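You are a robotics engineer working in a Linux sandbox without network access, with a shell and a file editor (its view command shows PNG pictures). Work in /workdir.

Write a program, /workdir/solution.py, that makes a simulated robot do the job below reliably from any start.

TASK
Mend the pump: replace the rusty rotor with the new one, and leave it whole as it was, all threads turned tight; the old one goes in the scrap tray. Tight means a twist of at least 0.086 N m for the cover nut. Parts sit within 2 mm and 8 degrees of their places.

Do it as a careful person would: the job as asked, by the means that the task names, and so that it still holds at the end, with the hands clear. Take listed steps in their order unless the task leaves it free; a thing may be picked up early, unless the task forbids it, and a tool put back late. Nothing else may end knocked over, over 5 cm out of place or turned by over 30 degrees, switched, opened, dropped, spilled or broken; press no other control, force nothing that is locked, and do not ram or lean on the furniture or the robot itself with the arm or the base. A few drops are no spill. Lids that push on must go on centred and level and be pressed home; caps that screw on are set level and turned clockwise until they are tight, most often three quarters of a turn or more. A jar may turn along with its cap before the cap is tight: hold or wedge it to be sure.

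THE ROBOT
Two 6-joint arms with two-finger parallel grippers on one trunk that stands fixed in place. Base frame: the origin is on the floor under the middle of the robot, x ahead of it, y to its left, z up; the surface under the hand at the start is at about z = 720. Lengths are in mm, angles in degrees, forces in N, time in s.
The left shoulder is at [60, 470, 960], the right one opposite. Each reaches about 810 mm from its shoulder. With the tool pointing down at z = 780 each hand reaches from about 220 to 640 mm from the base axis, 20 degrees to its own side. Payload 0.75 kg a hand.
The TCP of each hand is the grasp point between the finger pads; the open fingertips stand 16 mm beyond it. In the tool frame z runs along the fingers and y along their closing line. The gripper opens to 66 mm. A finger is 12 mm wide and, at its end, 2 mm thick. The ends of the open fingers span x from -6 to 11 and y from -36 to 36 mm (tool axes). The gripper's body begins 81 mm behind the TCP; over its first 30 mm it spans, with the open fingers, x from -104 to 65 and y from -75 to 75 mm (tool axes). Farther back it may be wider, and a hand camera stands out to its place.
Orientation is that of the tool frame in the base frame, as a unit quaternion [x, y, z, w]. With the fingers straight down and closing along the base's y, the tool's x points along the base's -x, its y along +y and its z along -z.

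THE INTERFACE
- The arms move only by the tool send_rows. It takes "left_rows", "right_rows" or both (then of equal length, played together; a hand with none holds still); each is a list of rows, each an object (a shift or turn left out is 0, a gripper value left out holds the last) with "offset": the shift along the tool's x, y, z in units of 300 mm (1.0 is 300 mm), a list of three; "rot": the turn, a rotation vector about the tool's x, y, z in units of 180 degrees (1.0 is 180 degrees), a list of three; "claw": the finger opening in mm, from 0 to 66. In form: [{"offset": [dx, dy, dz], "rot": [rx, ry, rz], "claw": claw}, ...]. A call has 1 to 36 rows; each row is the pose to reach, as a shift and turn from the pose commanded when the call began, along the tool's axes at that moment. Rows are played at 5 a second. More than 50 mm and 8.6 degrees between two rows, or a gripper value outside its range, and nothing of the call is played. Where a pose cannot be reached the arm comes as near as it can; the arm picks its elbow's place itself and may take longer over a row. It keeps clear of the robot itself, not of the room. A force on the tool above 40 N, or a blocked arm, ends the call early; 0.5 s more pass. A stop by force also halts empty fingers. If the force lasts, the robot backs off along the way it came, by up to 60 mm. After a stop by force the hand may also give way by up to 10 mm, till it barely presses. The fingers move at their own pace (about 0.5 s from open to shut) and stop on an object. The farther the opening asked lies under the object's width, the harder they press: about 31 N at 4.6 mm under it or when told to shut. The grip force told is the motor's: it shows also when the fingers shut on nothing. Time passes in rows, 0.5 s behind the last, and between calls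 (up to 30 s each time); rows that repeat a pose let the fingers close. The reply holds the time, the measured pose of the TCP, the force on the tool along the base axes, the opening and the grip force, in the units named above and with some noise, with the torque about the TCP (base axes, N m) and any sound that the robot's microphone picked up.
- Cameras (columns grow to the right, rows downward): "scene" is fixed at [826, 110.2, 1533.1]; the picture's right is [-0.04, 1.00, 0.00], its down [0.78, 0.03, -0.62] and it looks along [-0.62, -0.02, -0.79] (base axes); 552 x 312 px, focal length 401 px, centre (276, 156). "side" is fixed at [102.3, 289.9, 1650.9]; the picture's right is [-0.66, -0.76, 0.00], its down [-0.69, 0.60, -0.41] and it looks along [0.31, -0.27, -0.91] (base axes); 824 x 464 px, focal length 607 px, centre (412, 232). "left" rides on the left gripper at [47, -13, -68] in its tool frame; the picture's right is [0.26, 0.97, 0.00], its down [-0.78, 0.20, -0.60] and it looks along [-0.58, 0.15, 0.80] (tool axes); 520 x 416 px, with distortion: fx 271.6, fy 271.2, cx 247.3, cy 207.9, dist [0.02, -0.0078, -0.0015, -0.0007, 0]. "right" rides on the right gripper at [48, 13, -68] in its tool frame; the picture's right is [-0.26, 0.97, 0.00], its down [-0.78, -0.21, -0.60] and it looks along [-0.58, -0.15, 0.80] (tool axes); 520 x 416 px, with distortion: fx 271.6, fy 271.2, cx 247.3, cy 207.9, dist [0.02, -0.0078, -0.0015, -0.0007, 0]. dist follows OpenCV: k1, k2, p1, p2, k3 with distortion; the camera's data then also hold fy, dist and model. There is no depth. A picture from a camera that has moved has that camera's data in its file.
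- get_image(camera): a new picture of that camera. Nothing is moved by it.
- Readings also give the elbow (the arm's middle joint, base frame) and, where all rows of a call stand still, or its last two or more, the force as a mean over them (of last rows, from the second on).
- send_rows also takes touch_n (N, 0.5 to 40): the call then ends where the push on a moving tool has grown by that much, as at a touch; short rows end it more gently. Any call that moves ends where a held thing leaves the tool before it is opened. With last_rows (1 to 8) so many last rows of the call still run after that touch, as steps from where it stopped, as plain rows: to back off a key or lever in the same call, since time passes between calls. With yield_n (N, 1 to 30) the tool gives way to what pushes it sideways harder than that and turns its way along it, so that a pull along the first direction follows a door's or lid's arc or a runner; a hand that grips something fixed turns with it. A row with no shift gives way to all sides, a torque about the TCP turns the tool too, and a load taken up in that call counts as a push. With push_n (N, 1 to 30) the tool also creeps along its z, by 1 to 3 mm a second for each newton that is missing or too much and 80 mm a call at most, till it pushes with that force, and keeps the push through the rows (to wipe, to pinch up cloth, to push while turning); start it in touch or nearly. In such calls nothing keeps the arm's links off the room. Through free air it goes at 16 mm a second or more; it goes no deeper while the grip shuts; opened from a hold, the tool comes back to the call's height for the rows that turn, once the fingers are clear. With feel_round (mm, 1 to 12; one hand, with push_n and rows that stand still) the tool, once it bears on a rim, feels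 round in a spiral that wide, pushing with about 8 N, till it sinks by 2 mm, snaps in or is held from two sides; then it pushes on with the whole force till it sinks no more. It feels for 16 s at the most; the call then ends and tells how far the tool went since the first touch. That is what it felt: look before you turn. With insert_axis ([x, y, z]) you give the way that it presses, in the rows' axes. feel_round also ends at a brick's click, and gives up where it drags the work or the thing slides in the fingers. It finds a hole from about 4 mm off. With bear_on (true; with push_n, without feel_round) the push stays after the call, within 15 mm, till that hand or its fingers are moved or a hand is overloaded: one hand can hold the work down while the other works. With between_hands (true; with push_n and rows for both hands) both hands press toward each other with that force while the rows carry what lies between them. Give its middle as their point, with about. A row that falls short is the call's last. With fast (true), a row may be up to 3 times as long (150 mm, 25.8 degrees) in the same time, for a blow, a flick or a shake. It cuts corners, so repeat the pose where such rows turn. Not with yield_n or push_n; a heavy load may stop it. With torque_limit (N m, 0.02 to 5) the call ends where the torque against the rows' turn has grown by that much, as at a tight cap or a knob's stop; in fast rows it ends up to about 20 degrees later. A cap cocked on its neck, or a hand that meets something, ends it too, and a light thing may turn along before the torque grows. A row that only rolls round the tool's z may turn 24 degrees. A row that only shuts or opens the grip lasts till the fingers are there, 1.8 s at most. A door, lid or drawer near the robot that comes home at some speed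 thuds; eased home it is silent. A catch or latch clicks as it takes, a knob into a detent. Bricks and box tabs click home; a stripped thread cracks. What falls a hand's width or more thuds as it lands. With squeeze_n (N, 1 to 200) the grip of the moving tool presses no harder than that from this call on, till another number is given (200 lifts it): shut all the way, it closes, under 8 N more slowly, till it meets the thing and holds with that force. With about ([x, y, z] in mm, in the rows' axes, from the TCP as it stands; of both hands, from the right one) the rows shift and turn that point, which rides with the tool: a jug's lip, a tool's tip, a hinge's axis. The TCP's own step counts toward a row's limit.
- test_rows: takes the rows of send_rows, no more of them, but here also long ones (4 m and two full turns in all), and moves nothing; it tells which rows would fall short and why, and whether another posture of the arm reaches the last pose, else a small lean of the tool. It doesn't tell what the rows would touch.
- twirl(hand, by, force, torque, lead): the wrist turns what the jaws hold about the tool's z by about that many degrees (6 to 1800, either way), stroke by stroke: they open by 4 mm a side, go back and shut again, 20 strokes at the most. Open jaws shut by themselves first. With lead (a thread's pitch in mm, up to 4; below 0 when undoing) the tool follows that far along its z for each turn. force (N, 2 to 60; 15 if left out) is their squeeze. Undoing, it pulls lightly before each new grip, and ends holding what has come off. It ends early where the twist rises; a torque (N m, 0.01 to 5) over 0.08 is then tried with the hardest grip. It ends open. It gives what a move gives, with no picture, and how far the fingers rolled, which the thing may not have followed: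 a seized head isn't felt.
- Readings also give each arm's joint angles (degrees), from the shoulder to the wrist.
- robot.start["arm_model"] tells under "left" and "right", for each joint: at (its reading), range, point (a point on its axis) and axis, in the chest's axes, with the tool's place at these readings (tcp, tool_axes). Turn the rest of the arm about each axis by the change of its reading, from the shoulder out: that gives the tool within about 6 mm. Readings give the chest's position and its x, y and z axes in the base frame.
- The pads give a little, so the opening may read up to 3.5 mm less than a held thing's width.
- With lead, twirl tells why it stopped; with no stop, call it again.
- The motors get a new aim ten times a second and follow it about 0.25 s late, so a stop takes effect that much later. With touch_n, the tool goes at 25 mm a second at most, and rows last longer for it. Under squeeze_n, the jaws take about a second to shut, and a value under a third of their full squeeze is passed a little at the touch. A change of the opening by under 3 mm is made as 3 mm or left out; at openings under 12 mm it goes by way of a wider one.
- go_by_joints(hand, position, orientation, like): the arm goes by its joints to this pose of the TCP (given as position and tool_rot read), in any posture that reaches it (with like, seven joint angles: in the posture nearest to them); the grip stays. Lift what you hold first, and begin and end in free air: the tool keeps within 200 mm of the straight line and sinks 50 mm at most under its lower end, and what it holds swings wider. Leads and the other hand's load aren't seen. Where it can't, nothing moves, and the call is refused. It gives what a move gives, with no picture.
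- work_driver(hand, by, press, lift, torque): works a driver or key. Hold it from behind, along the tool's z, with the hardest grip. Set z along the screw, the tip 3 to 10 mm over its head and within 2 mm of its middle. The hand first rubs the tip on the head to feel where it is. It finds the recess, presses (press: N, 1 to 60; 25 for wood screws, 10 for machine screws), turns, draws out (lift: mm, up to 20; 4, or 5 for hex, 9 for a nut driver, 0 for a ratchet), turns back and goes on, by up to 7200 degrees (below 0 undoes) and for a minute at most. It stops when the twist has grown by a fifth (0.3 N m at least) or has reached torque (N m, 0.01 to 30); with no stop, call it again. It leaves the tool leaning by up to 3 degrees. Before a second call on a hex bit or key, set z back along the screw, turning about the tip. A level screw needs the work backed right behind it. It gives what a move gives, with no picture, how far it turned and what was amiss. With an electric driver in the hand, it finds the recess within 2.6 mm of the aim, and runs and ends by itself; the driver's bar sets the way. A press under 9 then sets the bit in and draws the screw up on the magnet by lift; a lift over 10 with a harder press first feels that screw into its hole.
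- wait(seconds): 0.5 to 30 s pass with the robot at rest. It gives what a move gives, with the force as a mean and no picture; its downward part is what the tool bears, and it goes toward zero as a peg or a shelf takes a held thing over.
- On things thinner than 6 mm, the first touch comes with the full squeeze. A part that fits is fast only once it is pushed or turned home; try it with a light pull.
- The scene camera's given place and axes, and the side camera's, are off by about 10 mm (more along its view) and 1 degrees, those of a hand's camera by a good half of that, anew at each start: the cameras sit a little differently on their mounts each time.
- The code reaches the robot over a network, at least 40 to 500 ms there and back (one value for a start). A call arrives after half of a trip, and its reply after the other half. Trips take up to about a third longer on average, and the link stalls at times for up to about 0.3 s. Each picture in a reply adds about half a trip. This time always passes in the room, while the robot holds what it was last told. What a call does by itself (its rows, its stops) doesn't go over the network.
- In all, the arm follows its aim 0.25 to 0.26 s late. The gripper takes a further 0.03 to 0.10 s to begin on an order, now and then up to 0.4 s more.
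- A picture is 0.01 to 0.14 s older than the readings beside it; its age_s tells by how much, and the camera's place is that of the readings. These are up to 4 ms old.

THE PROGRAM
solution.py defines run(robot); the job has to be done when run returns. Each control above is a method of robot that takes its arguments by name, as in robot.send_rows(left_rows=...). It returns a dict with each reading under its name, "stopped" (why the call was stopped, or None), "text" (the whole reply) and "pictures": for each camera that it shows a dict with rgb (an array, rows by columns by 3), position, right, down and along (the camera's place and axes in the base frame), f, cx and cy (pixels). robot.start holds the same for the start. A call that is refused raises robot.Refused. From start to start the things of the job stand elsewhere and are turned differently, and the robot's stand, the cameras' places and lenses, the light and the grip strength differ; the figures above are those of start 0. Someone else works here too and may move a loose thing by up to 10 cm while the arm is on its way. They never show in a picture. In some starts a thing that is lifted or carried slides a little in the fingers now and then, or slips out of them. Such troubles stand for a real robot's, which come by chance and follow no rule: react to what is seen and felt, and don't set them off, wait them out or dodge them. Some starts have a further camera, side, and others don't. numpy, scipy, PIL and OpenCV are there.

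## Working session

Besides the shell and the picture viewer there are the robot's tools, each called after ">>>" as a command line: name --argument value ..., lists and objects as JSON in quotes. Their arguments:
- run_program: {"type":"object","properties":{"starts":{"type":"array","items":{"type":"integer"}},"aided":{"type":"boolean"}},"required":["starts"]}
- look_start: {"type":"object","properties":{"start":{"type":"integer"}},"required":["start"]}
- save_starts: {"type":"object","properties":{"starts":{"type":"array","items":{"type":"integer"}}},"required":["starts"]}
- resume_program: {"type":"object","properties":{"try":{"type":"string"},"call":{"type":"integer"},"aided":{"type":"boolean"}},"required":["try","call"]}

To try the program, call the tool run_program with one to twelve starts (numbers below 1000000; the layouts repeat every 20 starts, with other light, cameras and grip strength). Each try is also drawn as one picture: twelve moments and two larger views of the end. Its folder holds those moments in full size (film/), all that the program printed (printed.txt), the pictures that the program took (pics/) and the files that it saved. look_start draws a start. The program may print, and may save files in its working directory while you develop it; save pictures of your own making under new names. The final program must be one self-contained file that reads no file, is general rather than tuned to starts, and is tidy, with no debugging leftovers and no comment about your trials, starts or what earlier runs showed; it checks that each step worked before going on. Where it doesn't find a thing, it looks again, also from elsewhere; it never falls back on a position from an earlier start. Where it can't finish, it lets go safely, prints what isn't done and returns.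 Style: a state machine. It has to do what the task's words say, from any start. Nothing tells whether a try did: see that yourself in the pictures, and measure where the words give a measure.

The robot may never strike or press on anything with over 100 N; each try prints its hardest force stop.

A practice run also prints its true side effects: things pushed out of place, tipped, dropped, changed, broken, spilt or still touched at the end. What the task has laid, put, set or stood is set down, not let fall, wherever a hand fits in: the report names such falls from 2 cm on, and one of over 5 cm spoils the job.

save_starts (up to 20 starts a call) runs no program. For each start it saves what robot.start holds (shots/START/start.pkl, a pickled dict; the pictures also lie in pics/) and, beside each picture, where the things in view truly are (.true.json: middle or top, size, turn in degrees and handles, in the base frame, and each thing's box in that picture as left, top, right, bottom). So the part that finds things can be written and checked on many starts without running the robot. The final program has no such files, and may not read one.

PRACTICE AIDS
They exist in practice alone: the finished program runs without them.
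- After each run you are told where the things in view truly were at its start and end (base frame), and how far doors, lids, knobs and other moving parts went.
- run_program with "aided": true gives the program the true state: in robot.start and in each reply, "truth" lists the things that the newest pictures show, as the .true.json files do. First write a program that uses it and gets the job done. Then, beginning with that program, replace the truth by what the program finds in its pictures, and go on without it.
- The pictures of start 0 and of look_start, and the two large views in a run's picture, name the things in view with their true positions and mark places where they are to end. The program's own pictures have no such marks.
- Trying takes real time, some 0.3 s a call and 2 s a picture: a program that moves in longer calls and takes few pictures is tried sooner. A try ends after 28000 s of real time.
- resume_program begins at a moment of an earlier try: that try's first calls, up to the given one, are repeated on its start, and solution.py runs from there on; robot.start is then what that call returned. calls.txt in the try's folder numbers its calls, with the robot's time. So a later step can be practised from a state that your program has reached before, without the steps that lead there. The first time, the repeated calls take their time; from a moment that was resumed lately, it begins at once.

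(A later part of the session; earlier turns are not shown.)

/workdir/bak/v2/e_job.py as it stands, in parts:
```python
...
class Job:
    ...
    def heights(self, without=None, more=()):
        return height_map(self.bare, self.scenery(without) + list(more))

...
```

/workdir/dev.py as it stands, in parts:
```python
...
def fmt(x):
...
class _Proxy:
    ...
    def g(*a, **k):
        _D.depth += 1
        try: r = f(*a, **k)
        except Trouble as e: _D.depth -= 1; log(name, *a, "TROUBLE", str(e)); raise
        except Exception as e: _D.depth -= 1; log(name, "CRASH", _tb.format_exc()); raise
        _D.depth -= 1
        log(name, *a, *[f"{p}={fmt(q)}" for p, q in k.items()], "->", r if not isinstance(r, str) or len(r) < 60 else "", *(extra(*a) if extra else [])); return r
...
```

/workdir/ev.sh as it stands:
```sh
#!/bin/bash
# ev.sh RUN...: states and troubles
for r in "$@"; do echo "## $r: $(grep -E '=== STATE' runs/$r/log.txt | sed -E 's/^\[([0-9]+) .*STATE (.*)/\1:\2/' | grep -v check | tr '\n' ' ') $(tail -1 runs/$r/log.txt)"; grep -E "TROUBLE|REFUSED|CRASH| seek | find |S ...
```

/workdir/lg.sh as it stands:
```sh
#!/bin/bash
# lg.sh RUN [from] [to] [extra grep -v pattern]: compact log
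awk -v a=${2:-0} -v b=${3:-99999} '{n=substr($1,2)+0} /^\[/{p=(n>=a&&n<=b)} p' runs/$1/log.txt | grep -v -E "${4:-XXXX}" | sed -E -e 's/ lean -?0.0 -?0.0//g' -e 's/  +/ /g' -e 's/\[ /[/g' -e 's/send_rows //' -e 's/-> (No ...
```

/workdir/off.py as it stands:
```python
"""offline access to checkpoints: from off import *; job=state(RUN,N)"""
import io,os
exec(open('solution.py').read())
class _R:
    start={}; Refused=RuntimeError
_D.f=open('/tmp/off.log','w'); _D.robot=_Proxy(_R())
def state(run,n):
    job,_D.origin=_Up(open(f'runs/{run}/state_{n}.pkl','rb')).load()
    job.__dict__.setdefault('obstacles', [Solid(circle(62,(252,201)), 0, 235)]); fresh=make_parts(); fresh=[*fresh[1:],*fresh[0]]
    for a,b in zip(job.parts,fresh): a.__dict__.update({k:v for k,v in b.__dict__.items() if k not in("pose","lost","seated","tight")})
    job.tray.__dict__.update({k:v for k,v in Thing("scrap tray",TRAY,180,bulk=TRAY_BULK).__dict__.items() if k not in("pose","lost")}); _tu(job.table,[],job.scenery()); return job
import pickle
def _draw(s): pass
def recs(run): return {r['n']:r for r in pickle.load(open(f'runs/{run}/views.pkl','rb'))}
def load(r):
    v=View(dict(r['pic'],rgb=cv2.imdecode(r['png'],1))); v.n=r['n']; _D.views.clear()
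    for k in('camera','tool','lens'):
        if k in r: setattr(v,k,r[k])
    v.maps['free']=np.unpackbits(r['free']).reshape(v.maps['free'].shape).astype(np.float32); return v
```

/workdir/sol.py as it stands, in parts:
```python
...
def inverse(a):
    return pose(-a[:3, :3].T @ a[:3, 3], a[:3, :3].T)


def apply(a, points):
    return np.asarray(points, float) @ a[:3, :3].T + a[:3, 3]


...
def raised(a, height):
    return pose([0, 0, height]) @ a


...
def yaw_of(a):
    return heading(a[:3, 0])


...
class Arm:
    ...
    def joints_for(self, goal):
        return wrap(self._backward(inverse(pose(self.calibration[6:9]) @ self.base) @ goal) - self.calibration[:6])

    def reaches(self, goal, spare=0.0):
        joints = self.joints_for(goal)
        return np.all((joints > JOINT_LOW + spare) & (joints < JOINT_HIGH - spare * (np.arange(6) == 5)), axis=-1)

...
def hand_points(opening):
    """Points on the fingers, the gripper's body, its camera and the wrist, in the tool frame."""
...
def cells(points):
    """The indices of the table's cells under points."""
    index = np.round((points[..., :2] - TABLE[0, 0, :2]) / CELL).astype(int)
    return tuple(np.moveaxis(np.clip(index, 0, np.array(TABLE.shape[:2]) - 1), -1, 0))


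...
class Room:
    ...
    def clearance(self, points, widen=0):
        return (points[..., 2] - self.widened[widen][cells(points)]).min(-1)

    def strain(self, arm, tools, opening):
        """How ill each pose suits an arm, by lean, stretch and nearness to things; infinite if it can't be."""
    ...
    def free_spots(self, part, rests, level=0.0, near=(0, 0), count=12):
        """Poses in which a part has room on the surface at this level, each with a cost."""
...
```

>>> run_program --starts '[114,117,120,124,125,126,127,128,129,130,131,132]' --aided true

```text
start 114: the program ran to its end; ended at 1210 s after 687 calls; force stops 0; side effects: none; picture: runs/035_start114/film.png
truly, at the start (base frame, mm): rotor middle [384.0, -250.0, 751.0], turned -54.0 degrees; pump cover middle [370.0, -30.0, 786.0], turned -90.0 degrees; cover nut middle [370.0, 18.0, 788.0], turned -90.0 degrees; cover nut middle [370.0, -78.0, 788.0], turned -90.0 degrees; rusty rotor middle [370.0, -30.0, 781.0], turned -90.0 degrees; scrap top [410.0, 140.0, 724.0], turned -90.0 degrees; scrap tray middle [410.0, 140.0, 735.0], turned -90.0 degrees; rotor rest middle [440.0, -200.0, 731.0], turned -90.0 degrees; kitchen roll middle [620.0, 170.0, 835.0], turned 90.0 degrees; leaflet middle [634.0, -112.0, 853.0], turned -90.0 degrees
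truly, at the end (base frame, mm): rotor middle [370.0, -30.0, 781.0], turned -91.0 degrees; pump cover middle [370.0, -30.0, 786.0], turned -90.0 degrees; cover nut middle [370.0, 18.0, 788.0], turned 150.0 degrees; cover nut middle [370.0, -78.0, 788.0], turned -151.0 degrees; rusty rotor middle [412.0, 144.0, 755.0], turned 45.0 degrees; scrap top [410.0, 140.0, 724.0], turned -90.0 degrees; folded blue shorts middle [329.0, -512.0, 744.0], turned -89.0 degrees; folded blue shorts middle [333.0, -508.0, 728.0], turned -91.0 degrees; rotor rest middle [440.0, -200.0, 731.0], turned -90.0 degrees; scrap tray middle [410.0, 140.0, 735.0], turned -90.0 degrees; kitchen roll middle [620.0, 170.0, 835.0], turned 90.0 degrees
A nut is turned to 0.21 N m.
A nut is turned to 0.22 N m.
The pump is mended.

start 117: the program ran to its end; ended at 1688 s after 900 calls; force stops 0; side effects: none; picture: runs/035_start117/film.png
truly, at the start (base frame, mm): rotor middle [334.0, -123.0, 751.0], turned -34.0 degrees; pump cover middle [370.0, 20.0, 786.0], turned -90.0 degrees; cover nut middle [370.0, 68.0, 788.0], turned -90.0 degrees; cover nut middle [370.0, -28.0, 788.0], turned -90.0 degrees; rusty rotor middle [370.0, 20.0, 781.0], turned -90.0 degrees; scrap top [410.0, 190.0, 724.0], turned -90.0 degrees; scrap tray middle [410.0, 190.0, 735.0], turned -90.0 degrees; kitchen roll middle [620.0, 220.0, 835.0], turned 90.0 degrees; rotor rest middle [440.0, -150.0, 731.0], turned -90.0 degrees; leaflet middle [634.0, -62.0, 853.0], turned -90.0 degrees
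truly, at the end (base frame, mm): rotor middle [370.0, 20.0, 781.0], turned 89.0 degrees; pump cover middle [370.0, 20.0, 786.0], turned -90.0 degrees; cover nut middle [370.0, 68.0, 788.0], turned -150.0 degrees; cover nut middle [370.0, -28.0, 788.0], turned -91.0 degrees; rusty rotor middle [413.0, 196.0, 755.0], turned -136.0 degrees; scrap top [410.0, 190.0, 724.0], turned -90.0 degrees; folded blue shorts middle [329.0, -462.0, 744.0], turned -89.0 degrees; folded blue shorts middle [334.0, -458.0, 728.0], turned -91.0 degrees; scrap tray middle [410.0, 190.0, 735.0], turned -90.0 degrees; kitchen roll middle [620.0, 220.0, 835.0], turned 90.0 degrees; rotor rest middle [440.0, -150.0, 731.0], turned -90.0 degrees
Setback in take_cover_off: the cover slipped out of the fingers
Setback in turn_over: the cover slipped out of the fingers
Setback in turn_over: the cover slipped out of the fingers
Setback in turn_over: the cover slipped out of the fingers
Setback in turn_over: the cover slipped out of the fingers
A nut is turned to 0.17 N m.
A nut is turned to 0.21 N m.
The pump is mended.

start 120: the program ran to its end; ended at 1249 s after 667 calls; force stops 0; side effects: none; picture: runs/035_start120/film.png
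truly, at the start (base frame, mm): rotor middle [467.0, -18.0, 751.0], turned -99.0 degrees; pump cover middle [370.0, 70.0, 786.0], turned -90.0 degrees; cover nut middle [370.0, 118.0, 788.0], turned -90.0 degrees; cover nut middle [370.0, 22.0, 788.0], turned -90.0 degrees; rusty rotor middle [370.0, 70.0, 781.0], turned -90.0 degrees; scrap top [410.0, 240.0, 724.0], turned -90.0 degrees; rotor rest middle [440.0, -100.0, 731.0], turned -90.0 degrees; scrap tray middle [410.0, 240.0, 735.0], turned -90.0 degrees; kitchen roll middle [620.0, 270.0, 835.0], turned 90.0 degrees; leaflet middle [634.0, -12.0, 853.0], turned -90.0 degrees; folded blue shorts middle [329.0, -412.0, 744.0], turned -89.0 degrees; folded blue shorts middle [333.0, -408.0, 728.0], turned -91.0 degrees
truly, at the end (base frame, mm): rotor middle [370.0, 70.0, 781.0], turned -90.0 degrees; pump cover middle [370.0, 70.0, 786.0], turned -90.0 degrees; cover nut middle [370.0, 118.0, 788.0], turned 151.0 degrees; cover nut middle [370.0, 22.0, 788.0], turned 149.0 degrees; rusty rotor middle [411.0, 244.0, 755.0], turned -137.0 degrees; scrap top [410.0, 240.0, 724.0], turned -90.0 degrees; folded blue shorts middle [329.0, -412.0, 744.0], turned -89.0 degrees; folded blue shorts middle [333.0, -408.0, 728.0], turned -91.0 degrees; scrap tray middle [410.0, 240.0, 735.0], turned -90.0 degrees; kitchen roll middle [620.0, 270.0, 835.0], turned 90.0 degrees; rotor rest middle [440.0, -100.0, 731.0], turned -90.0 degrees
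A nut is turned to 0.21 N m.
A nut is turned to 0.18 N m.
The pump is mended.

start 124: the program ran to its end; ended at 651 s after 367 calls; force stops 0; side effects: none; picture: runs/035_start124/film.png
truly, at the start (base frame, mm): rotor middle [414.0, -134.0, 751.0], turned 167.0 degrees; pump cover middle [320.0, 20.0, 786.0], turned -90.0 degrees; cover nut middle [320.0, 68.0, 788.0], turned -90.0 degrees; cover nut middle [320.0, -28.0, 788.0], turned -90.0 degrees; rusty rotor middle [320.0, 20.0, 781.0], turned -90.0 degrees; scrap top [320.0, 168.0, 724.0], turned 177.0 degrees; rotor rest middle [393.0, -193.0, 731.0], turned -74.0 degrees; leaflet middle [584.0, -62.0, 853.0], turned -90.0 degrees; scrap tray middle [320.0, 168.0, 735.0], turned 177.0 degrees; kitchen roll middle [570.0, 220.0, 835.0], turned 90.0 degrees; folded blue shorts middle [279.0, -462.0, 744.0], turned -89.0 degrees; folded blue shorts middle [283.0, -458.0, 728.0], turned -91.0 degrees
truly, at the end (base frame, mm): rotor middle [414.0, -134.0, 751.0], turned 167.0 degrees; pump cover middle [320.0, 20.0, 786.0], turned -90.0 degrees; cover nut middle [416.0, 77.0, 725.0], turned 15.0 degrees; cover nut middle [322.0, 19.0, 817.0], turned -134.0 degrees; rusty rotor middle [320.0, 20.0, 781.0], turned -90.0 degrees; scrap top [320.0, 168.0, 724.0], turned 177.0 degrees; folded blue shorts middle [279.0, -462.0, 744.0], turned -89.0 degrees; folded blue shorts middle [283.0, -458.0, 728.0], turned -91.0 degrees; rotor rest middle [393.0, -193.0, 731.0], turned -74.0 degrees; scrap tray middle [320.0, 168.0, 735.0], turned 177.0 degrees; kitchen roll middle [570.0, 220.0, 835.0], turned 90.0 degrees
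Setback in take_nut_off: there is no room for the nut
Setback in clear_away: there is no room for the nut
Setback in clear_away: there is no room for the nut
Setback in clear_away: there is no room for the nut
Setback in clear_away: there is no room for the nut
Setback in clear_away: there is no room for the nut
Setback in clear_away: there is no room for the nut
Setback in clear_away: there is no room for the nut
Stopped, as there is no room for the nut. Not done: take cover off, scrap old rotor, fit new rotor, put cover on, put nut on

start 125: the program ran to its end; ended at 1617 s after 912 calls; force stops 0; side effects: none; picture: runs/035_start125/film.png
truly, at the start (base frame, mm): rotor middle [448.0, -197.0, 751.0], turned 102.0 degrees; pump cover middle [320.0, 20.0, 786.0], turned -90.0 degrees; cover nut middle [320.0, 68.0, 788.0], turned -90.0 degrees; cover nut middle [320.0, -28.0, 788.0], turned -90.0 degrees; rusty rotor middle [320.0, 20.0, 781.0], turned -90.0 degrees; scrap top [360.0, 190.0, 724.0], turned -90.0 degrees; rotor rest middle [390.0, -150.0, 731.0], turned -90.0 degrees; kitchen roll middle [570.0, 220.0, 835.0], turned 90.0 degrees; leaflet middle [584.0, -62.0, 853.0], turned -90.0 degrees; scrap tray middle [360.0, 190.0, 735.0], turned -90.0 degrees; folded blue shorts middle [279.0, -462.0, 744.0], turned -89.0 degrees; folded blue shorts middle [283.0, -458.0, 728.0], turned -91.0 degrees; oil can middle [770.0, 220.0, 813.0], turned 160.0 degrees
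truly, at the end (base frame, mm): rotor middle [320.0, 20.0, 781.0], turned 90.0 degrees; pump cover middle [320.0, 20.0, 786.0], turned 90.0 degrees; cover nut middle [320.0, 68.0, 788.0], turned -150.0 degrees; cover nut middle [320.0, -28.0, 788.0], turned -31.0 degrees; rusty rotor middle [362.0, 194.0, 755.0], turned -136.0 degrees; scrap top [360.0, 190.0, 724.0], turned -90.0 degrees; folded blue shorts middle [279.0, -462.0, 744.0], turned -89.0 degrees; folded blue shorts middle [283.0, -458.0, 728.0], turned -91.0 degrees; scrap tray middle [360.0, 190.0, 735.0], turned -90.0 degrees; kitchen roll middle [570.0, 220.0, 835.0], turned 90.0 degrees; rotor rest middle [390.0, -150.0, 731.0], turned -90.0 degrees
Setback in put_cover_on: the cover slipped out of the fingers
Setback in turn_over: there is no room for the cover
Setback in turn_over: the fingers missed the cover
Setback in turn_over: the fingers missed the cover
A nut is turned to 0.17 N m.
A nut is turned to 0.20 N m.
The pump is mended.

start 126: the program ran to its end; ended at 1172 s after 702 calls; force stops 0; side effects: none; picture: runs/035_start126/film.png
truly, at the start (base frame, mm): rotor middle [361.0, -128.0, 751.0], turned -91.0 degrees; pump cover middle [420.0, 20.0, 786.0], turned -90.0 degrees; cover nut middle [420.0, 68.0, 788.0], turned -90.0 degrees; cover nut middle [420.0, -28.0, 788.0], turned -90.0 degrees; rusty rotor middle [420.0, 20.0, 781.0], turned -90.0 degrees; scrap top [460.0, 190.0, 724.0], turned -90.0 degrees; rotor rest middle [405.0, -152.0, 731.0], turned -78.0 degrees; scrap tray middle [460.0, 190.0, 735.0], turned -90.0 degrees; kitchen roll middle [670.0, 220.0, 835.0], turned 90.0 degrees; leaflet middle [684.0, -62.0, 853.0], turned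 -90.0 degrees
truly, at the end (base frame, mm): rotor middle [420.0, 20.0, 781.0], turned -90.0 degrees; pump cover middle [420.0, 20.0, 786.0], turned -90.0 degrees; cover nut middle [420.0, 68.0, 788.0], turned 152.0 degrees; cover nut middle [420.0, -28.0, 788.0], turned 149.0 degrees; rusty rotor middle [463.0, 193.0, 755.0], turned -134.0 degrees; scrap top [460.0, 190.0, 724.0], turned -90.0 degrees; folded blue shorts middle [379.0, -462.0, 744.0], turned -89.0 degrees; folded blue shorts middle [383.0, -458.0, 728.0], turned -91.0 degrees; rotor rest middle [405.0, -152.0, 731.0], turned -78.0 degrees; scrap tray middle [460.0, 190.0, 735.0], turned -90.0 degrees
A nut is turned to 0.20 N m.
A nut is turned to 0.21 N m.
The pump is mended.

start 127: the program ran to its end; ended at 1087 s after 660 calls; force stops 0; side effects: none; picture: runs/035_start127/film.png
truly, at the start (base frame, mm): rotor middle [453.0, 103.0, 751.0], turned -145.0 degrees; pump cover middle [370.0, 120.0, 786.0], turned -90.0 degrees; cover nut middle [370.0, 168.0, 788.0], turned -90.0 degrees; cover nut middle [370.0, 72.0, 788.0], turned -90.0 degrees; rusty rotor middle [370.0, 120.0, 781.0], turned -90.0 degrees; scrap top [410.0, 290.0, 724.0], turned -90.0 degrees; rotor rest middle [467.0, 61.0, 731.0], turned -91.0 degrees; leaflet middle [647.0, 37.0, 853.0], turned -91.0 degrees; kitchen roll middle [620.0, 320.0, 835.0], turned 90.0 degrees; scrap tray middle [410.0, 290.0, 735.0], turned -90.0 degrees; folded blue shorts middle [329.0, -362.0, 744.0], turned -89.0 degrees; folded blue shorts middle [333.0, -358.0, 728.0], turned -91.0 degrees
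truly, at the end (base frame, mm): rotor middle [370.0, 120.0, 781.0], turned 0.0 degrees; pump cover middle [370.0, 120.0, 786.0], turned -90.0 degrees; cover nut middle [370.0, 168.0, 788.0], turned 151.0 degrees; cover nut middle [370.0, 72.0, 788.0], turned 149.0 degrees; rusty rotor middle [412.0, 294.0, 755.0], turned -134.0 degrees; scrap top [410.0, 290.0, 724.0], turned -90.0 degrees; folded blue shorts middle [329.0, -362.0, 744.0], turned -89.0 degrees; folded blue shorts middle [333.0, -358.0, 728.0], turned -91.0 degrees; scrap tray middle [410.0, 290.0, 735.0], turned -90.0 degrees; kitchen roll middle [620.0, 320.0, 835.0], turned 90.0 degrees
A nut is turned to 0.20 N m.
A nut is turned to 0.17 N m.
The pump is mended.

start 128: the program ran to its end; ended at 1348 s after 674 calls; force stops 0; side effects: none; picture: runs/035_start128/film.png
truly, at the start (base frame, mm): rotor middle [454.0, 4.0, 751.0], turned -5.0 degrees; pump cover middle [370.0, 120.0, 786.0], turned -90.0 degrees; cover nut middle [370.0, 168.0, 788.0], turned -90.0 degrees; cover nut middle [370.0, 72.0, 788.0], turned -90.0 degrees; rusty rotor middle [370.0, 120.0, 781.0], turned -90.0 degrees; scrap top [410.0, 290.0, 724.0], turned -90.0 degrees; rotor rest middle [440.0, -50.0, 731.0], turned -90.0 degrees; kitchen roll middle [620.0, 320.0, 835.0], turned 90.0 degrees; scrap tray middle [410.0, 290.0, 735.0], turned -90.0 degrees; leaflet middle [634.0, 38.0, 853.0], turned -90.0 degrees; folded blue shorts middle [329.0, -362.0, 744.0], turned -89.0 degrees; folded blue shorts middle [333.0, -358.0, 728.0], turned -91.0 degrees
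truly, at the end (base frame, mm): rotor middle [370.0, 120.0, 781.0], turned 1.0 degrees; pump cover middle [370.0, 120.0, 786.0], turned -90.0 degrees; cover nut middle [370.0, 168.0, 788.0], turned 147.0 degrees; cover nut middle [370.0, 72.0, 788.0], turned 150.0 degrees; rusty rotor middle [413.0, 294.0, 755.0], turned -136.0 degrees; scrap top [410.0, 290.0, 724.0], turned -90.0 degrees; folded blue shorts middle [329.0, -362.0, 744.0], turned -89.0 degrees; folded blue shorts middle [333.0, -358.0, 728.0], turned -91.0 degrees; scrap tray middle [410.0, 290.0, 735.0], turned -90.0 degrees; kitchen roll middle [620.0, 320.0, 835.0], turned 90.0 degrees
A nut is turned to 0.22 N m.
A nut is turned to 0.20 N m.
The pump is mended.

start 129: the program ran to its end; ended at 1251 s after 673 calls; force stops 0; side effects: none; picture: runs/035_start129/film.png
truly, at the start (base frame, mm): rotor middle [448.0, -33.0, 751.0], turned 47.0 degrees; pump cover middle [320.0, 20.0, 786.0], turned -90.0 degrees; cover nut middle [320.0, 68.0, 788.0], turned -90.0 degrees; cover nut middle [320.0, -28.0, 788.0], turned -90.0 degrees; rusty rotor middle [320.0, 20.0, 781.0], turned -90.0 degrees; scrap top [360.0, 190.0, 724.0], turned -90.0 degrees; kitchen roll middle [570.0, 220.0, 835.0], turned 90.0 degrees; scrap tray middle [360.0, 190.0, 735.0], turned -90.0 degrees; rotor rest middle [390.0, -150.0, 731.0], turned -90.0 degrees; leaflet middle [584.0, -62.0, 853.0], turned -90.0 degrees
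truly, at the end (base frame, mm): rotor middle [320.0, 20.0, 781.0], turned -180.0 degrees; pump cover middle [320.0, 20.0, 786.0], turned -90.0 degrees; cover nut middle [320.0, 68.0, 788.0], turned -149.0 degrees; cover nut middle [320.0, -28.0, 788.0], turned 150.0 degrees; rusty rotor middle [363.0, 194.0, 755.0], turned -136.0 degrees; scrap top [360.0, 190.0, 724.0], turned -90.0 degrees; folded blue shorts middle [279.0, -462.0, 744.0], turned -89.0 degrees; folded blue shorts middle [283.0, -458.0, 728.0], turned -91.0 degrees; scrap tray middle [360.0, 190.0, 735.0], turned -90.0 degrees; kitchen roll middle [570.0, 220.0, 835.0], turned 90.0 degrees; rotor rest middle [390.0, -150.0, 731.0], turned -90.0 degrees; wooden stool middle [698.0, -508.0, 930.0], turned 90.0 degrees
A nut is turned to 0.19 N m.
A nut is turned to 0.21 N m.
The pump is mended.

start 130: the program ran to its end; ended at 1260 s after 690 calls; force stops 0; side effects: none; picture: runs/035_start130/film.png
truly, at the start (base frame, mm): rotor middle [425.0, -41.0, 751.0], turned 122.0 degrees; pump cover middle [320.0, 70.0, 786.0], turned -90.0 degrees; cover nut middle [320.0, 118.0, 788.0], turned -90.0 degrees; cover nut middle [320.0, 22.0, 788.0], turned -90.0 degrees; rusty rotor middle [320.0, 70.0, 781.0], turned -90.0 degrees; scrap top [360.0, 240.0, 724.0], turned -90.0 degrees; kitchen roll middle [570.0, 270.0, 835.0], turned 90.0 degrees; scrap tray middle [360.0, 240.0, 735.0], turned -90.0 degrees; rotor rest middle [390.0, -100.0, 731.0], turned -90.0 degrees; leaflet middle [584.0, -12.0, 853.0], turned -90.0 degrees; folded blue shorts middle [279.0, -412.0, 744.0], turned -89.0 degrees; folded blue shorts middle [283.0, -408.0, 728.0], turned -91.0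 degrees; oil can middle [770.0, 270.0, 813.0], turned 160.0 degrees
truly, at the end (base frame, mm): rotor middle [320.0, 70.0, 781.0], turned 180.0 degrees; pump cover middle [320.0, 71.0, 786.0], turned -90.0 degrees; cover nut middle [320.0, 118.0, 788.0], turned -150.0 degrees; cover nut middle [320.0, 22.0, 788.0], turned 148.0 degrees; rusty rotor middle [362.0, 245.0, 755.0], turned -135.0 degrees; scrap top [360.0, 240.0, 724.0], turned -90.0 degrees; folded blue shorts middle [279.0, -412.0, 744.0], turned -89.0 degrees; folded blue shorts middle [283.0, -408.0, 728.0], turned -91.0 degrees; scrap tray middle [360.0, 240.0, 735.0], turned -90.0 degrees; kitchen roll middle [570.0, 270.0, 835.0], turned 90.0 degrees; rotor rest middle [390.0, -100.0, 731.0], turned -90.0 degrees; wooden stool middle [698.0, -458.0, 930.0], turned 90.0 degrees
A nut is turned to 0.20 N m.
A nut is turned to 0.19 N m.
The pump is mended.

start 131: the program ran to its end; ended at 1339 s after 693 calls; force stops 0; side effects: none; picture: runs/035_start131/film.png
truly, at the start (base frame, mm): rotor middle [422.0, -232.0, 751.0], turned 103.0 degrees; pump cover middle [370.0, -30.0, 786.0], turned -90.0 degrees; cover nut middle [370.0, 18.0, 788.0], turned -90.0 degrees; cover nut middle [370.0, -78.0, 788.0], turned -90.0 degrees; rusty rotor middle [370.0, -30.0, 781.0], turned -90.0 degrees; scrap top [410.0, 140.0, 724.0], turned -90.0 degrees; rotor rest middle [378.0, -234.0, 731.0], turned -86.0 degrees; scrap tray middle [410.0, 140.0, 735.0], turned -90.0 degrees; leaflet middle [634.0, -112.0, 853.0], turned -90.0 degrees; kitchen roll middle [620.0, 170.0, 835.0], turned 90.0 degrees; folded blue shorts middle [329.0, -512.0, 744.0], turned -89.0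 degrees; folded blue shorts middle [333.0, -508.0, 728.0], turned -91.0 degrees
truly, at the end (base frame, mm): rotor middle [370.0, -30.0, 781.0], turned 89.0 degrees; pump cover middle [370.0, -30.0, 786.0], turned -90.0 degrees; cover nut middle [370.0, 18.0, 788.0], turned 147.0 degrees; cover nut middle [370.0, -78.0, 788.0], turned 150.0 degrees; rusty rotor middle [409.0, 144.0, 755.0], turned -44.0 degrees; scrap top [410.0, 140.0, 724.0], turned -90.0 degrees; folded blue shorts middle [329.0, -512.0, 744.0], turned -89.0 degrees; folded blue shorts middle [333.0, -508.0, 728.0], turned -91.0 degrees; rotor rest middle [378.0, -234.0, 731.0], turned -86.0 degrees; scrap tray middle [410.0, 140.0, 735.0], turned -90.0 degrees; kitchen roll middle [620.0, 170.0, 835.0], turned 90.0 degrees
A nut is turned to 0.18 N m.
A nut is turned to 0.21 N m.
The pump is mended.

start 132: the program ran to its end; ended at 1150 s after 664 calls; force stops 0; side effects: none; picture: runs/035_start132/film.png
truly, at the start (base frame, mm): rotor middle [546.0, -91.0, 751.0], turned 145.0 degrees; pump cover middle [420.0, -30.0, 786.0], turned -90.0 degrees; cover nut middle [420.0, 18.0, 788.0], turned -90.0 degrees; cover nut middle [420.0, -78.0, 788.0], turned -90.0 degrees; rusty rotor middle [420.0, -30.0, 781.0], turned -90.0 degrees; scrap top [460.0, 140.0, 724.0], turned -90.0 degrees; scrap tray middle [460.0, 140.0, 735.0], turned -90.0 degrees; rotor rest middle [490.0, -200.0, 731.0], turned -90.0 degrees; kitchen roll middle [670.0, 170.0, 835.0], turned 90.0 degrees; leaflet middle [684.0, -112.0, 853.0], turned -90.0 degrees; folded blue shorts middle [379.0, -512.0, 744.0], turned -89.0 degrees; folded blue shorts middle [384.0, -508.0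, 728.0], turned -91.0 degrees
truly, at the end (base frame, mm): rotor middle [420.0, -30.0, 781.0], turned 90.0 degrees; pump cover middle [420.0, -30.0, 786.0], turned -90.0 degrees; cover nut middle [420.0, 18.0, 788.0], turned 150.0 degrees; cover nut middle [420.0, -78.0, 788.0], turned -31.0 degrees; rusty rotor middle [462.0, 144.0, 755.0], turned -45.0 degrees; scrap top [460.0, 140.0, 724.0], turned -90.0 degrees; folded blue shorts middle [379.0, -512.0, 744.0], turned -89.0 degrees; folded blue shorts middle [384.0, -508.0, 728.0], turned -91.0 degrees; rotor rest middle [490.0, -200.0, 731.0], turned -90.0 degrees; scrap tray middle [460.0, 140.0, 735.0], turned -90.0 degrees
A nut is turned to 0.17 N m.
A nut is turned to 0.22 N m.
The pump is mended.
```

```bash
cd /workdir; ./ev.sh 035_start124; ls runs/035_start124/*.png; python - <<'EOF'
import cv2,glob,numpy as np
fs=sorted(glob.glob('/workdir/runs/035_start124/map_*.png'))[:6]
im=[cv2.resize(cv2.imread(f),None,fx=2,fy=2,interpolation=cv2.INTER_NEAREST) for f in fs]
cv2.imwrite('/workdir/v/m.png',np.vstack([np.hstack(im[:3]),np.hstack(im[3:6])]))
EOF
```

```text
## 035_start124: 0:survey 57:take_nut_off 162:take_nut_off 250:recover 265:clear_away 265:recover 279:clear_away 279:recover 293:clear_away 293:recover 308:clear_away 308:recover 322:clear_away 322:recover 337:clear_away 337:recover 351:clear_away 351:finish  [367 650s] END real 1146.91 cpu 76.54
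[49 89s] find Job scrap tray  upright=True -> True
[49 89s] find Job new rotor  upright=True -> True
[250 463s] easiest Job left [[<-93.0 -51.0 0.0 yaw 0 lean 0.0 0.0> 1.96] [<-84.0 -96.0 0.0 yaw 0 lean 0.0 0.0> 2.08] [<-93.0 3.0 0.0 yaw 0 lean 0.0 0.0> 2.09] [<87.0 -69.0 0.0 yaw 0 lean 0.0
[265 486s] easiest Job left [[<-93.0 3.0 0.0 yaw 0 lean 0.0 0.0> 4.96] [<-93.0 -51.0 0.0 yaw 0 lean 0.0 0.0> 5.09] [<-3.0 -123.0 0.0 yaw 0 lean 0.0 0.0> 5.18] [<-84.0 -105.0 0.0 yaw 0 lean 0
[279 508s] easiest Job left [[<-93.0 3.0 0.0 yaw 0 lean 0.0 0.0> 4.96] [<-93.0 -51.0 0.0 yaw 0 lean 0.0 0.0> 5.09] [<-3.0 -123.0 0.0 yaw 0 lean 0.0 0.0> 5.18] [<-84.0 -105.0 0.0 yaw 0 lean 0
[293 529s] easiest Job left [[<-93.0 3.0 0.0 yaw 0 lean 0.0 0.0> 4.96] [<-93.0 -51.0 0.0 yaw 0 lean 0.0 0.0> 5.09] [<-3.0 -123.0 0.0 yaw 0 lean 0.0 0.0> 5.18] [<-84.0 -105.0 0.0 yaw 0 lean 0
[308 552s] easiest Job left [[<-93.0 3.0 0.0 yaw 0 lean 0.0 0.0> 4.96] [<-93.0 -51.0 0.0 yaw 0 lean 0.0 0.0> 5.09] [<-3.0 -123.0 0.0 yaw 0 lean 0.0 0.0> 5.18] [<-84.0 -105.0 0.0 yaw 0 lean 0
[322 574s] easiest Job left [[<-93.0 3.0 0.0 yaw 0 lean 0.0 0.0> 4.96] [<-93.0 -51.0 0.0 yaw 0 lean 0.0 0.0> 5.09] [<-3.0 -123.0 0.0 yaw 0 lean 0.0 0.0> 5.18] [<-84.0 -105.0 0.0 yaw 0 lean 0
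[337 596s] easiest Job left [[<-93.0 3.0 0.0 yaw 0 lean 0.0 0.0> 4.96] [<-93.0 -51.0 0.0 yaw 0 lean 0.0 0.0> 5.09] [<-3.0 -123.0 0.0 yaw 0 lean 0.0 0.0> 5.18] [<-84.0 -105.0 0.0 yaw 0 lean 0
[351 618s] easiest Job left [[<-93.0 3.0 0.0 yaw 0 lean 0.0 0.0> 4.96] [<-93.0 -51.0 0.0 yaw 0 lean 0.0 0.0> 5.09] [<-3.0 -123.0 0.0 yaw 0 lean 0.0 0.0> 5.18] [<-84.0 -105.0 0.0 yaw 0 lean 0
runs/035_start124/film.png
runs/035_start124/map_0049.png
runs/035_start124/map_0057.png
runs/035_start124/map_0162.png
runs/035_start124/map_0265.png
runs/035_start124/map_0279.png
runs/035_start124/map_0293.png
runs/035_start124/map_0308.png
runs/035_start124/map_0322.png
runs/035_start124/map_0337.png
runs/035_start124/map_0351.png
```

View /workdir/v/m.png

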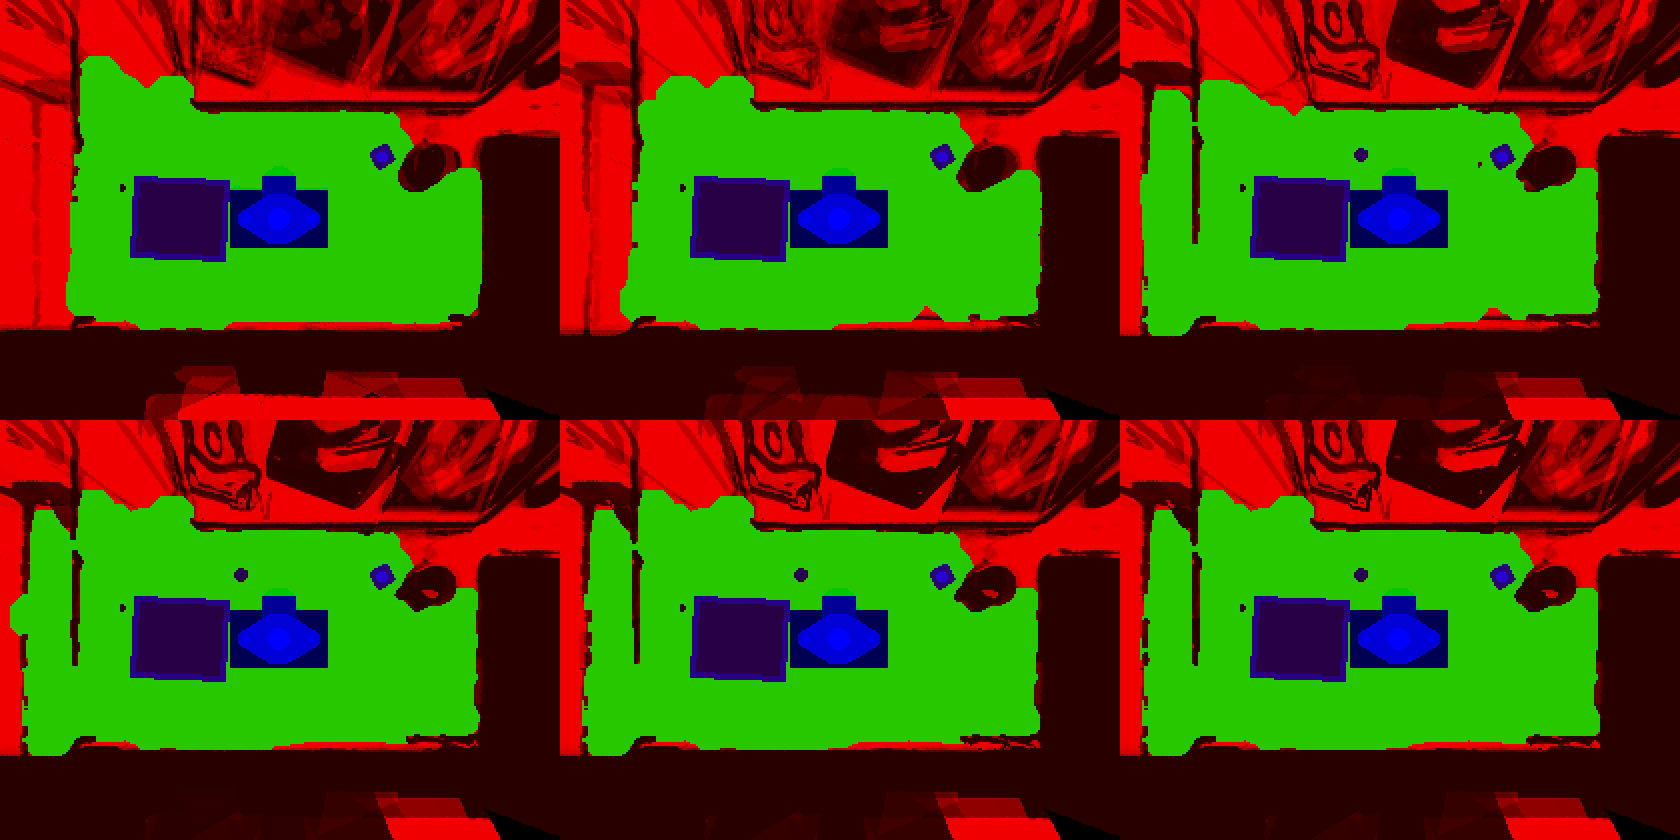

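```bash
cd /workdir; W=170 ./lg.sh 035_start124 232 251 " fit \[view|is_gone|look_round" | cut -c1-170; cat > /tmp/q.py <<'EOF'
exec(open('off.py').read())
job=state('035_start124',265); arm=job.working[-1]; part=arm.held
print(fmt(inverse(arm.grip)), part.hold.opening)
p=apply(inverse(arm.grip),hand_points(part.hold.opening)); print(p[:,2].min())
EOF
python /tmp/q.py
```

```text
[232 432s] . left [319.0, -25.4, 806.1] F [-2.0, 2.0, -1.3] T [0.16, 0.06, -0.02] w 24.00 0.00
[232 432s] correct left <-0.7 -47.7 87.9 yaw 149 v> at <-2.0 -47.1 87.4 yaw 149 lean 0.2 -0.4 v> press -1.63
[233 434s] . left [321.1, -28.9, 810.0] F [-2.5, 4.3, -1.1] T [-0.11, -0.04, 0.02] w 24.00 0.00
[233 434s] correct left <-0.7 -47.7 87.9 yaw 149 v> at <0.1 -50.5 91.3 yaw 149 lean -0.1 0.4 v> press -1.62
[234 435s] . left [320.9, -27.1, 808.4] F [0.9, -2.2, 0.4] T [0.08, 0.02, 0.01] w 24.00 0.10
[234 435s] correct left <-0.7 -47.7 87.9 yaw 149 v> at <-0.1 -48.8 89.7 yaw 149 lean -0.1 0.0 v> press -0.38
[235 436s] . left [320.5, -26.4, 807.4] F [0.3, -0.6, 0.7] T [0.04, 0.0, 0.01] w 24.00 0.10
[235 436s] correct left <-0.7 -47.7 87.9 yaw 149 v> at <-0.5 -48.0 88.7 yaw 149 lean 0.1 -0.1 v> press -0.28
[235 436s] settle left <-0.7 -47.7 87.9 yaw 149 v> 0.80 1.40 at <-0.5 -48.0 88.7 yaw 149 lean 0.1 -0.1 v> press -0.28
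[236 438s] . left [320.7, -26.1, 807.3] F [-2.6, 4.5, 0.9] T [-0.16, -0.13, 0.0] w 12.00 30.70
[236 438s] grip left nut <-0.4 0.7 19.6 yaw 120 v> -> None
[236 438s] regrip left nut 1 -> None
[237 439s] . left [320.6, -26.1, 807.2] F [-2.2, 4.0, -7.7] T [-0.22, -0.13, 0.02] w 12.00 30.80
[237 439s] relax left -0.60 at <-0.4 -47.8 88.5 yaw 149 lean 0.2 -0.1 v> press -2.00
[238 443s] . left [321.4, -25.9, 808.3] F [-2.3, 2.4, -4.0] T [-0.14, -0.2, -0.05] w 12.00 31.00
[238 443s] roll left 300 at <0.4 -47.6 89.6 yaw 89 lean 0.0 -0.2 v> press -1.94
[239 444s] . left [321.5, -25.9, 808.3] F [1.3, -3.1, 0.2] T [0.15, 0.02, 0.0] w 12.00 31.60
[239 444s] relax left at <0.5 -47.5 89.6 yaw 89 lean 0.0 -0.1 v> press -1.20
[240 445s] . left [321.5, -26.1, 808.3] F [2.7, -4.1, -0.3] T [0.19, 0.06, -0.01] w 24.00 0.20
[241 450s] . left [322.2, -27.0, 810.4] F [-1.2, 2.0, -0.2] T [-0.05, -0.06, 0.02] w 24.00 0.00
[241 450s] roll left -300.01 at <1.2 -48.7 91.7 yaw 149 lean -0.2 0.0 v> press -1.15
[242 450s] TRUTH cover nut [0. -48. 75.] y-151.0 t0
[242 450s] posefit [view242] 151 0.70 <-0.0 -48.1 69.4 yaw -31> nut [-0.03 0.04 0.11 0. -0. 0.08]
[242 450s] sight nut [view242] [0.20 0.20 1.00 0.10 0.10 1.50] [4 3 2 2] guesses=[<0.0 -48.1 69.3 yaw -31> <0.0 -48.1 66.8 yaw -31> <0.0 -48.1 71.8 yaw -31>] -> True
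[242 450s] sight_nut left nut 1.50 -> True
[243 452s] . left [321.6, -27.0, 809.7] F [-1.6, 1.7, 2.0] T [-0.02, -0.08, 0.01] w 24.00 0.00
[243 452s] correct left <-0.7 -47.7 89.0 yaw 149 v> at <0.5 -48.6 91.0 yaw 149 lean -0.1 -0.0 v> press -0.34
[244 453s] . left [320.1, -25.7, 807.1] F [-0.3, 0.5, 0.9] T [0.01, -0.02, -0.01] w 24.00 0.00
[244 453s] correct left <-0.7 -47.7 89.0 yaw 149 v> at <-0.9 -47.4 88.4 yaw 149 lean 0.2 -0.2 v> press -0.20
[244 453s] settle left <-0.7 -47.7 89.0 yaw 149 v> 0.80 1.40 at <-0.9 -47.4 88.4 yaw 149 lean 0.2 -0.2 v> press -0.20
[245 454s] . left [319.8, -25.8, 807.0] F [-2.6, 5.2, -0.7] T [-0.16, -0.13, -0.01] w 12.00 31.50
[245 454s] grip left nut <-0.8 0.0 19.6 yaw -180 v> -> None
[245 454s] regrip left nut 1 -> None
[246 455s] . left [319.7, -25.8, 807.0] F [-2.0, 3.4, -8.2] T [-0.13, -0.07, -0.05] w 12.00 30.50
[246 455s] relax left -0.60 at <-1.3 -47.5 88.3 yaw 149 lean 0.2 -0.2 v> press -1.95
[247 460s] . left [321.6, -25.2, 808.4] F [-0.9, 5.2, -1.3] T [-0.08, -0.01, 0.02] w 12.00 30.70
[247 460s] roll left 300 at <0.6 -46.9 89.7 yaw 89 lean 0.1 -0.3 v> press -1.89
[248 461s] . left [321.6, -25.5, 812.4] F [0.5, -1.0, -2.6] T [-0.15, -0.1, -0.07] w 12.00 31.40
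[248 461s] correct left <0.6 -46.9 96.7 yaw 89 lean 0.1 -0.3 v> at <0.6 -47.2 93.7 yaw 89 lean 0.0 -0.2 v> press -2.74
[249 463s] . left [321.7, -26.2, 820.5] F [1.3, -4.0, -3.0] T [-0.14, -0.08, 0.02] w 12.00 31.30
[249 463s] correct left <0.6 -46.9 100.7 yaw 89 lean 0.1 -0.3 v> at <0.7 -47.9 101.8 yaw 89 lean -0.1 0.2 v> press -2.55
[249 463s] lift left 8 8 at <0.7 -47.9 101.8 yaw 89 lean -0.1 0.2 v> press -2.55
[250 463s] TRUTH cover nut [0. -49. 89.] y149.0 t1
[250 463s] posefit [view250] 66 0.73 <0.5 -49.6 83.6 yaw -91 lean -0.0 0.5> nut [0.09 0.03 -0.28 0. -0.04 0.07]
[250 463s] sight nut [view250] [0.70 0.30 2.50 0.50 4 1.50] [12 8 5 3 2 2] array(3, 3) [<0.5 -49.5 83.3 yaw -91 lean -0.0 0.5>] -> True
[250 463s] sight_held left -> view250
[250 463s] unscrew left nut -> None
[250 463s] easiest left [[<-93.0 -51.0 0.0 yaw 0> 1.96] [<-84.0 -96.0 0.0 yaw 0> 2.08] [<-93.0 3.0 0.0 yaw 0> 2.09] [<87.0 -69.0 0.0 yaw 0> 2.18] [<42.0 -105.0 0.0 yaw 0>
[250 463s] take_nut_off TROUBLE there is no room for the nut
[250 463s] === STATE recover
[251 465s] . left [321.7, -26.0, 827.0] F [3.3, -6.7, -1.3] T [0.02, -0.04, 0.0] w 12.00 30.90
[251 465s] correct left <0.5 -47.9 109.2 yaw 89 lean -0.1 0.3 v> at <0.5 -47.8 108.7 yaw 89 lean -0.1 0.4 v> press -2.48
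<-1.4 0.0 18.6 yaw 180 lean 0.3 -0.1 v> 26.2
2.901784580584339
```

```bash
cd /workdir; cat > /tmp/q.py <<'EOF'
exec(open('off.py').read())
job=state('035_start124',265); arm=job.working[-1]; part=arm.held
print(arm.calibration.round(1), job.arms[0].calibration.round(1)); print([o.corners.mean(0).round() for o in job.obstacles])
room=job.room(part); spots=room.free_spots(part,part.rests[:1])
tools=np.array([s for s,_ in spots])@inverse(arm.grip)
print(len(spots),arm.reaches(tools,6).sum(),arm.reaches(raised(tools,70),3).sum())
for (s,c),t in list(zip(spots,tools))[:12]:
    print(s[:2,3],round(c,1),arm.joints_for(t).round(),room.clearance(apply(t,hand_points(26.2))).round(1))
EOF
python /tmp/q.py
```

```text
[-0.7 -0.4  0.5  2.3 -1.1  1.3 -2.7  0.8  0.3 -2.8 -2.8 -6.   0.   0.5  0.3] [ 0.4  0.8  0.8 -2.1 -2.6  1.3 -8.1  3.5 10.3 -2.4 -0.2  1.  -0.   0.8 -0.2]
[array([252., 201., 117.])]
96 40 40
[-93.   3.] 2.0 [  70.   44.   86.   -2.   50. -112.] -8.3
[-93. -51.] 2.1 [  72.   53.   69.   -2.   60. -110.] -8.3
[  -3. -123.] 2.2 [  67.   81.   11.   -2.   89. -115.] 2.9
[ -84. -105.] 2.2 [  73.   66.   42.   -2.   74. -109.] -8.2
[-84.  48.] 2.3 [  67.   39.   97.   -2.   45. -115.] -8.2
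[ -48. -141.] 2.4 [  71.   81.   11.   -2.   89. -111.] -8.1
[ 87. -69.] 2.4 [  57.   81.   11.   -2.   89. -125.] 2.9
[  42. -114.] 2.4 [  63.   81.   11.   -2.   89. -119.] 2.9
[   6. -168.] 2.6 [  67.   81.   11.   -2.   89. -115.] 2.9
[-102.   93.] 2.7 [  67.   33.  110.   -2.   38. -115.] -25.3
[ -39. -186.] 2.8 [  72.   81.   11.   -2.   89. -110.] -8.0
[ -93. -150.] 2.8 [  75.   81.   11.   -2.   89. -107.] -8.3
```

```bash
cd /workdir && cat >> /tmp/q.py <<'EOF'
print()
st=room.strain(arm,tools,26.2)
for (s,c),t,k in list(zip(spots,tools,st))[12:]:
    if arm.reaches(t,6):
        P=apply(t,hand_points(26.2)); g=P[:,2]-room.heights[cells(P)]
        print(s[:2,3],round(yaw_of(s)),k.round(1),g.min().round(1),P[g.argmin()].round(),hand_points(26.2)[g.argmin()].round())
EOF
python /tmp/q.py | tail -37
```

```text
[ -93. -150.] 2.8 [  75.   81.   11.   -2.   89. -107.] -8.3

[-93.   3.] 45 inf -66.8 [-151.   17.   58.] [-30. -51. -39.]
[-93. -51.] 45 inf -66.8 [-151.  -37.   58.] [-30. -51. -39.]
[ -84. -105.] 45 inf -66.8 [-142.  -91.   58.] [-30. -51. -39.]
[-84.  48.] 45 inf -66.8 [-142.   62.   58.] [-30. -51. -39.]
[-102.   93.] 45 inf -76.9 [-140.  103.   48.] [-18. -34. -29.]
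[-93.   3.] 90 inf -67.0 [-144.   23.   58.] [ 22. -51. -39.]
[-93. -51.] 90 inf -67.0 [-144.  -31.   58.] [ 22. -51. -39.]
[ -84. -105.] 90 inf -50.0 [-157.  -85.   75.] [ 21. -73. -56.]
[-84.  48.] 90 inf -50.0 [-157.   68.   75.] [ 21. -73. -56.]
[-102.   93.] 90 inf -67.1 [-140.  110.   58.] [ 19. -39. -39.]
[-93.   3.] 135 inf -67.0 [-143.  -19.   58.] [ 22. -51. -39.]
[-93. -51.] 135 inf -67.0 [-143.  -73.   58.] [ 22. -51. -39.]
[ -84. -105.] 135 inf -50.0 [-150. -143.   75.] [ 21. -73. -56.]
[-84.  48.] 135 inf -50.0 [-150.   10.   75.] [ 21. -73. -56.]
[-102.   93.] 135 inf -67.1 [-142.   78.   58.] [ 19. -39. -39.]
[-93.   3.] 180 inf -48.8 [-164.   33.   76.] [ 72.  30. -58.]
[-93. -51.] 180 inf -48.8 [-164.  -21.   76.] [ 72.  30. -58.]
[ -84. -105.] 180 inf -48.8 [-155.  -75.   76.] [ 72.  30. -58.]
[-84.  48.] 180 inf -48.8 [-155.   78.   76.] [ 72.  30. -58.]
[-102.   93.] 180 inf -48.8 [-173.  123.   76.] [ 72.  30. -58.]
[-93.   3.] -135 inf -67.2 [-143.   25.   58.] [ 22.  51. -39.]
[-93. -51.] -135 inf -67.2 [-143.  -29.   58.] [ 22.  51. -39.]
[ -84. -105.] -135 inf -50.3 [-150.  -67.   75.] [ 21.  73. -56.]
[-84.  48.] -135 inf -50.3 [-150.   86.   75.] [ 21.  73. -56.]
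[-102.   93.] -135 inf -67.2 [-152.  115.   58.] [ 22.  51. -39.]
[-93.   3.] -90 inf -67.2 [-144.  -17.   58.] [ 22.  51. -39.]
[-93. -51.] -90 inf -67.2 [-144.  -71.   58.] [ 22.  51. -39.]
[ -84. -105.] -90 inf -50.3 [-157. -125.   75.] [ 21.  73. -56.]
[-84.  48.] -90 inf -50.3 [-157.   28.   75.] [ 21.  73. -56.]
[-102.   93.] -90 inf -67.2 [-153.   73.   58.] [ 22.  51. -39.]
[-93.   3.] -45 inf -67.0 [-151.  -11.   58.] [-30.  51. -39.]
[-93. -51.] -45 inf -67.0 [-151.  -65.   58.] [-30.  51. -39.]
[ -84. -105.] -45 inf -67.0 [-142. -119.   58.] [-30.  51. -39.]
[-84.  48.] -45 inf -67.0 [-142.   34.   58.] [-30.  51. -39.]
[-102.   93.] -45 inf -77.0 [-140.   83.   48.] [-18.  34. -29.]
```

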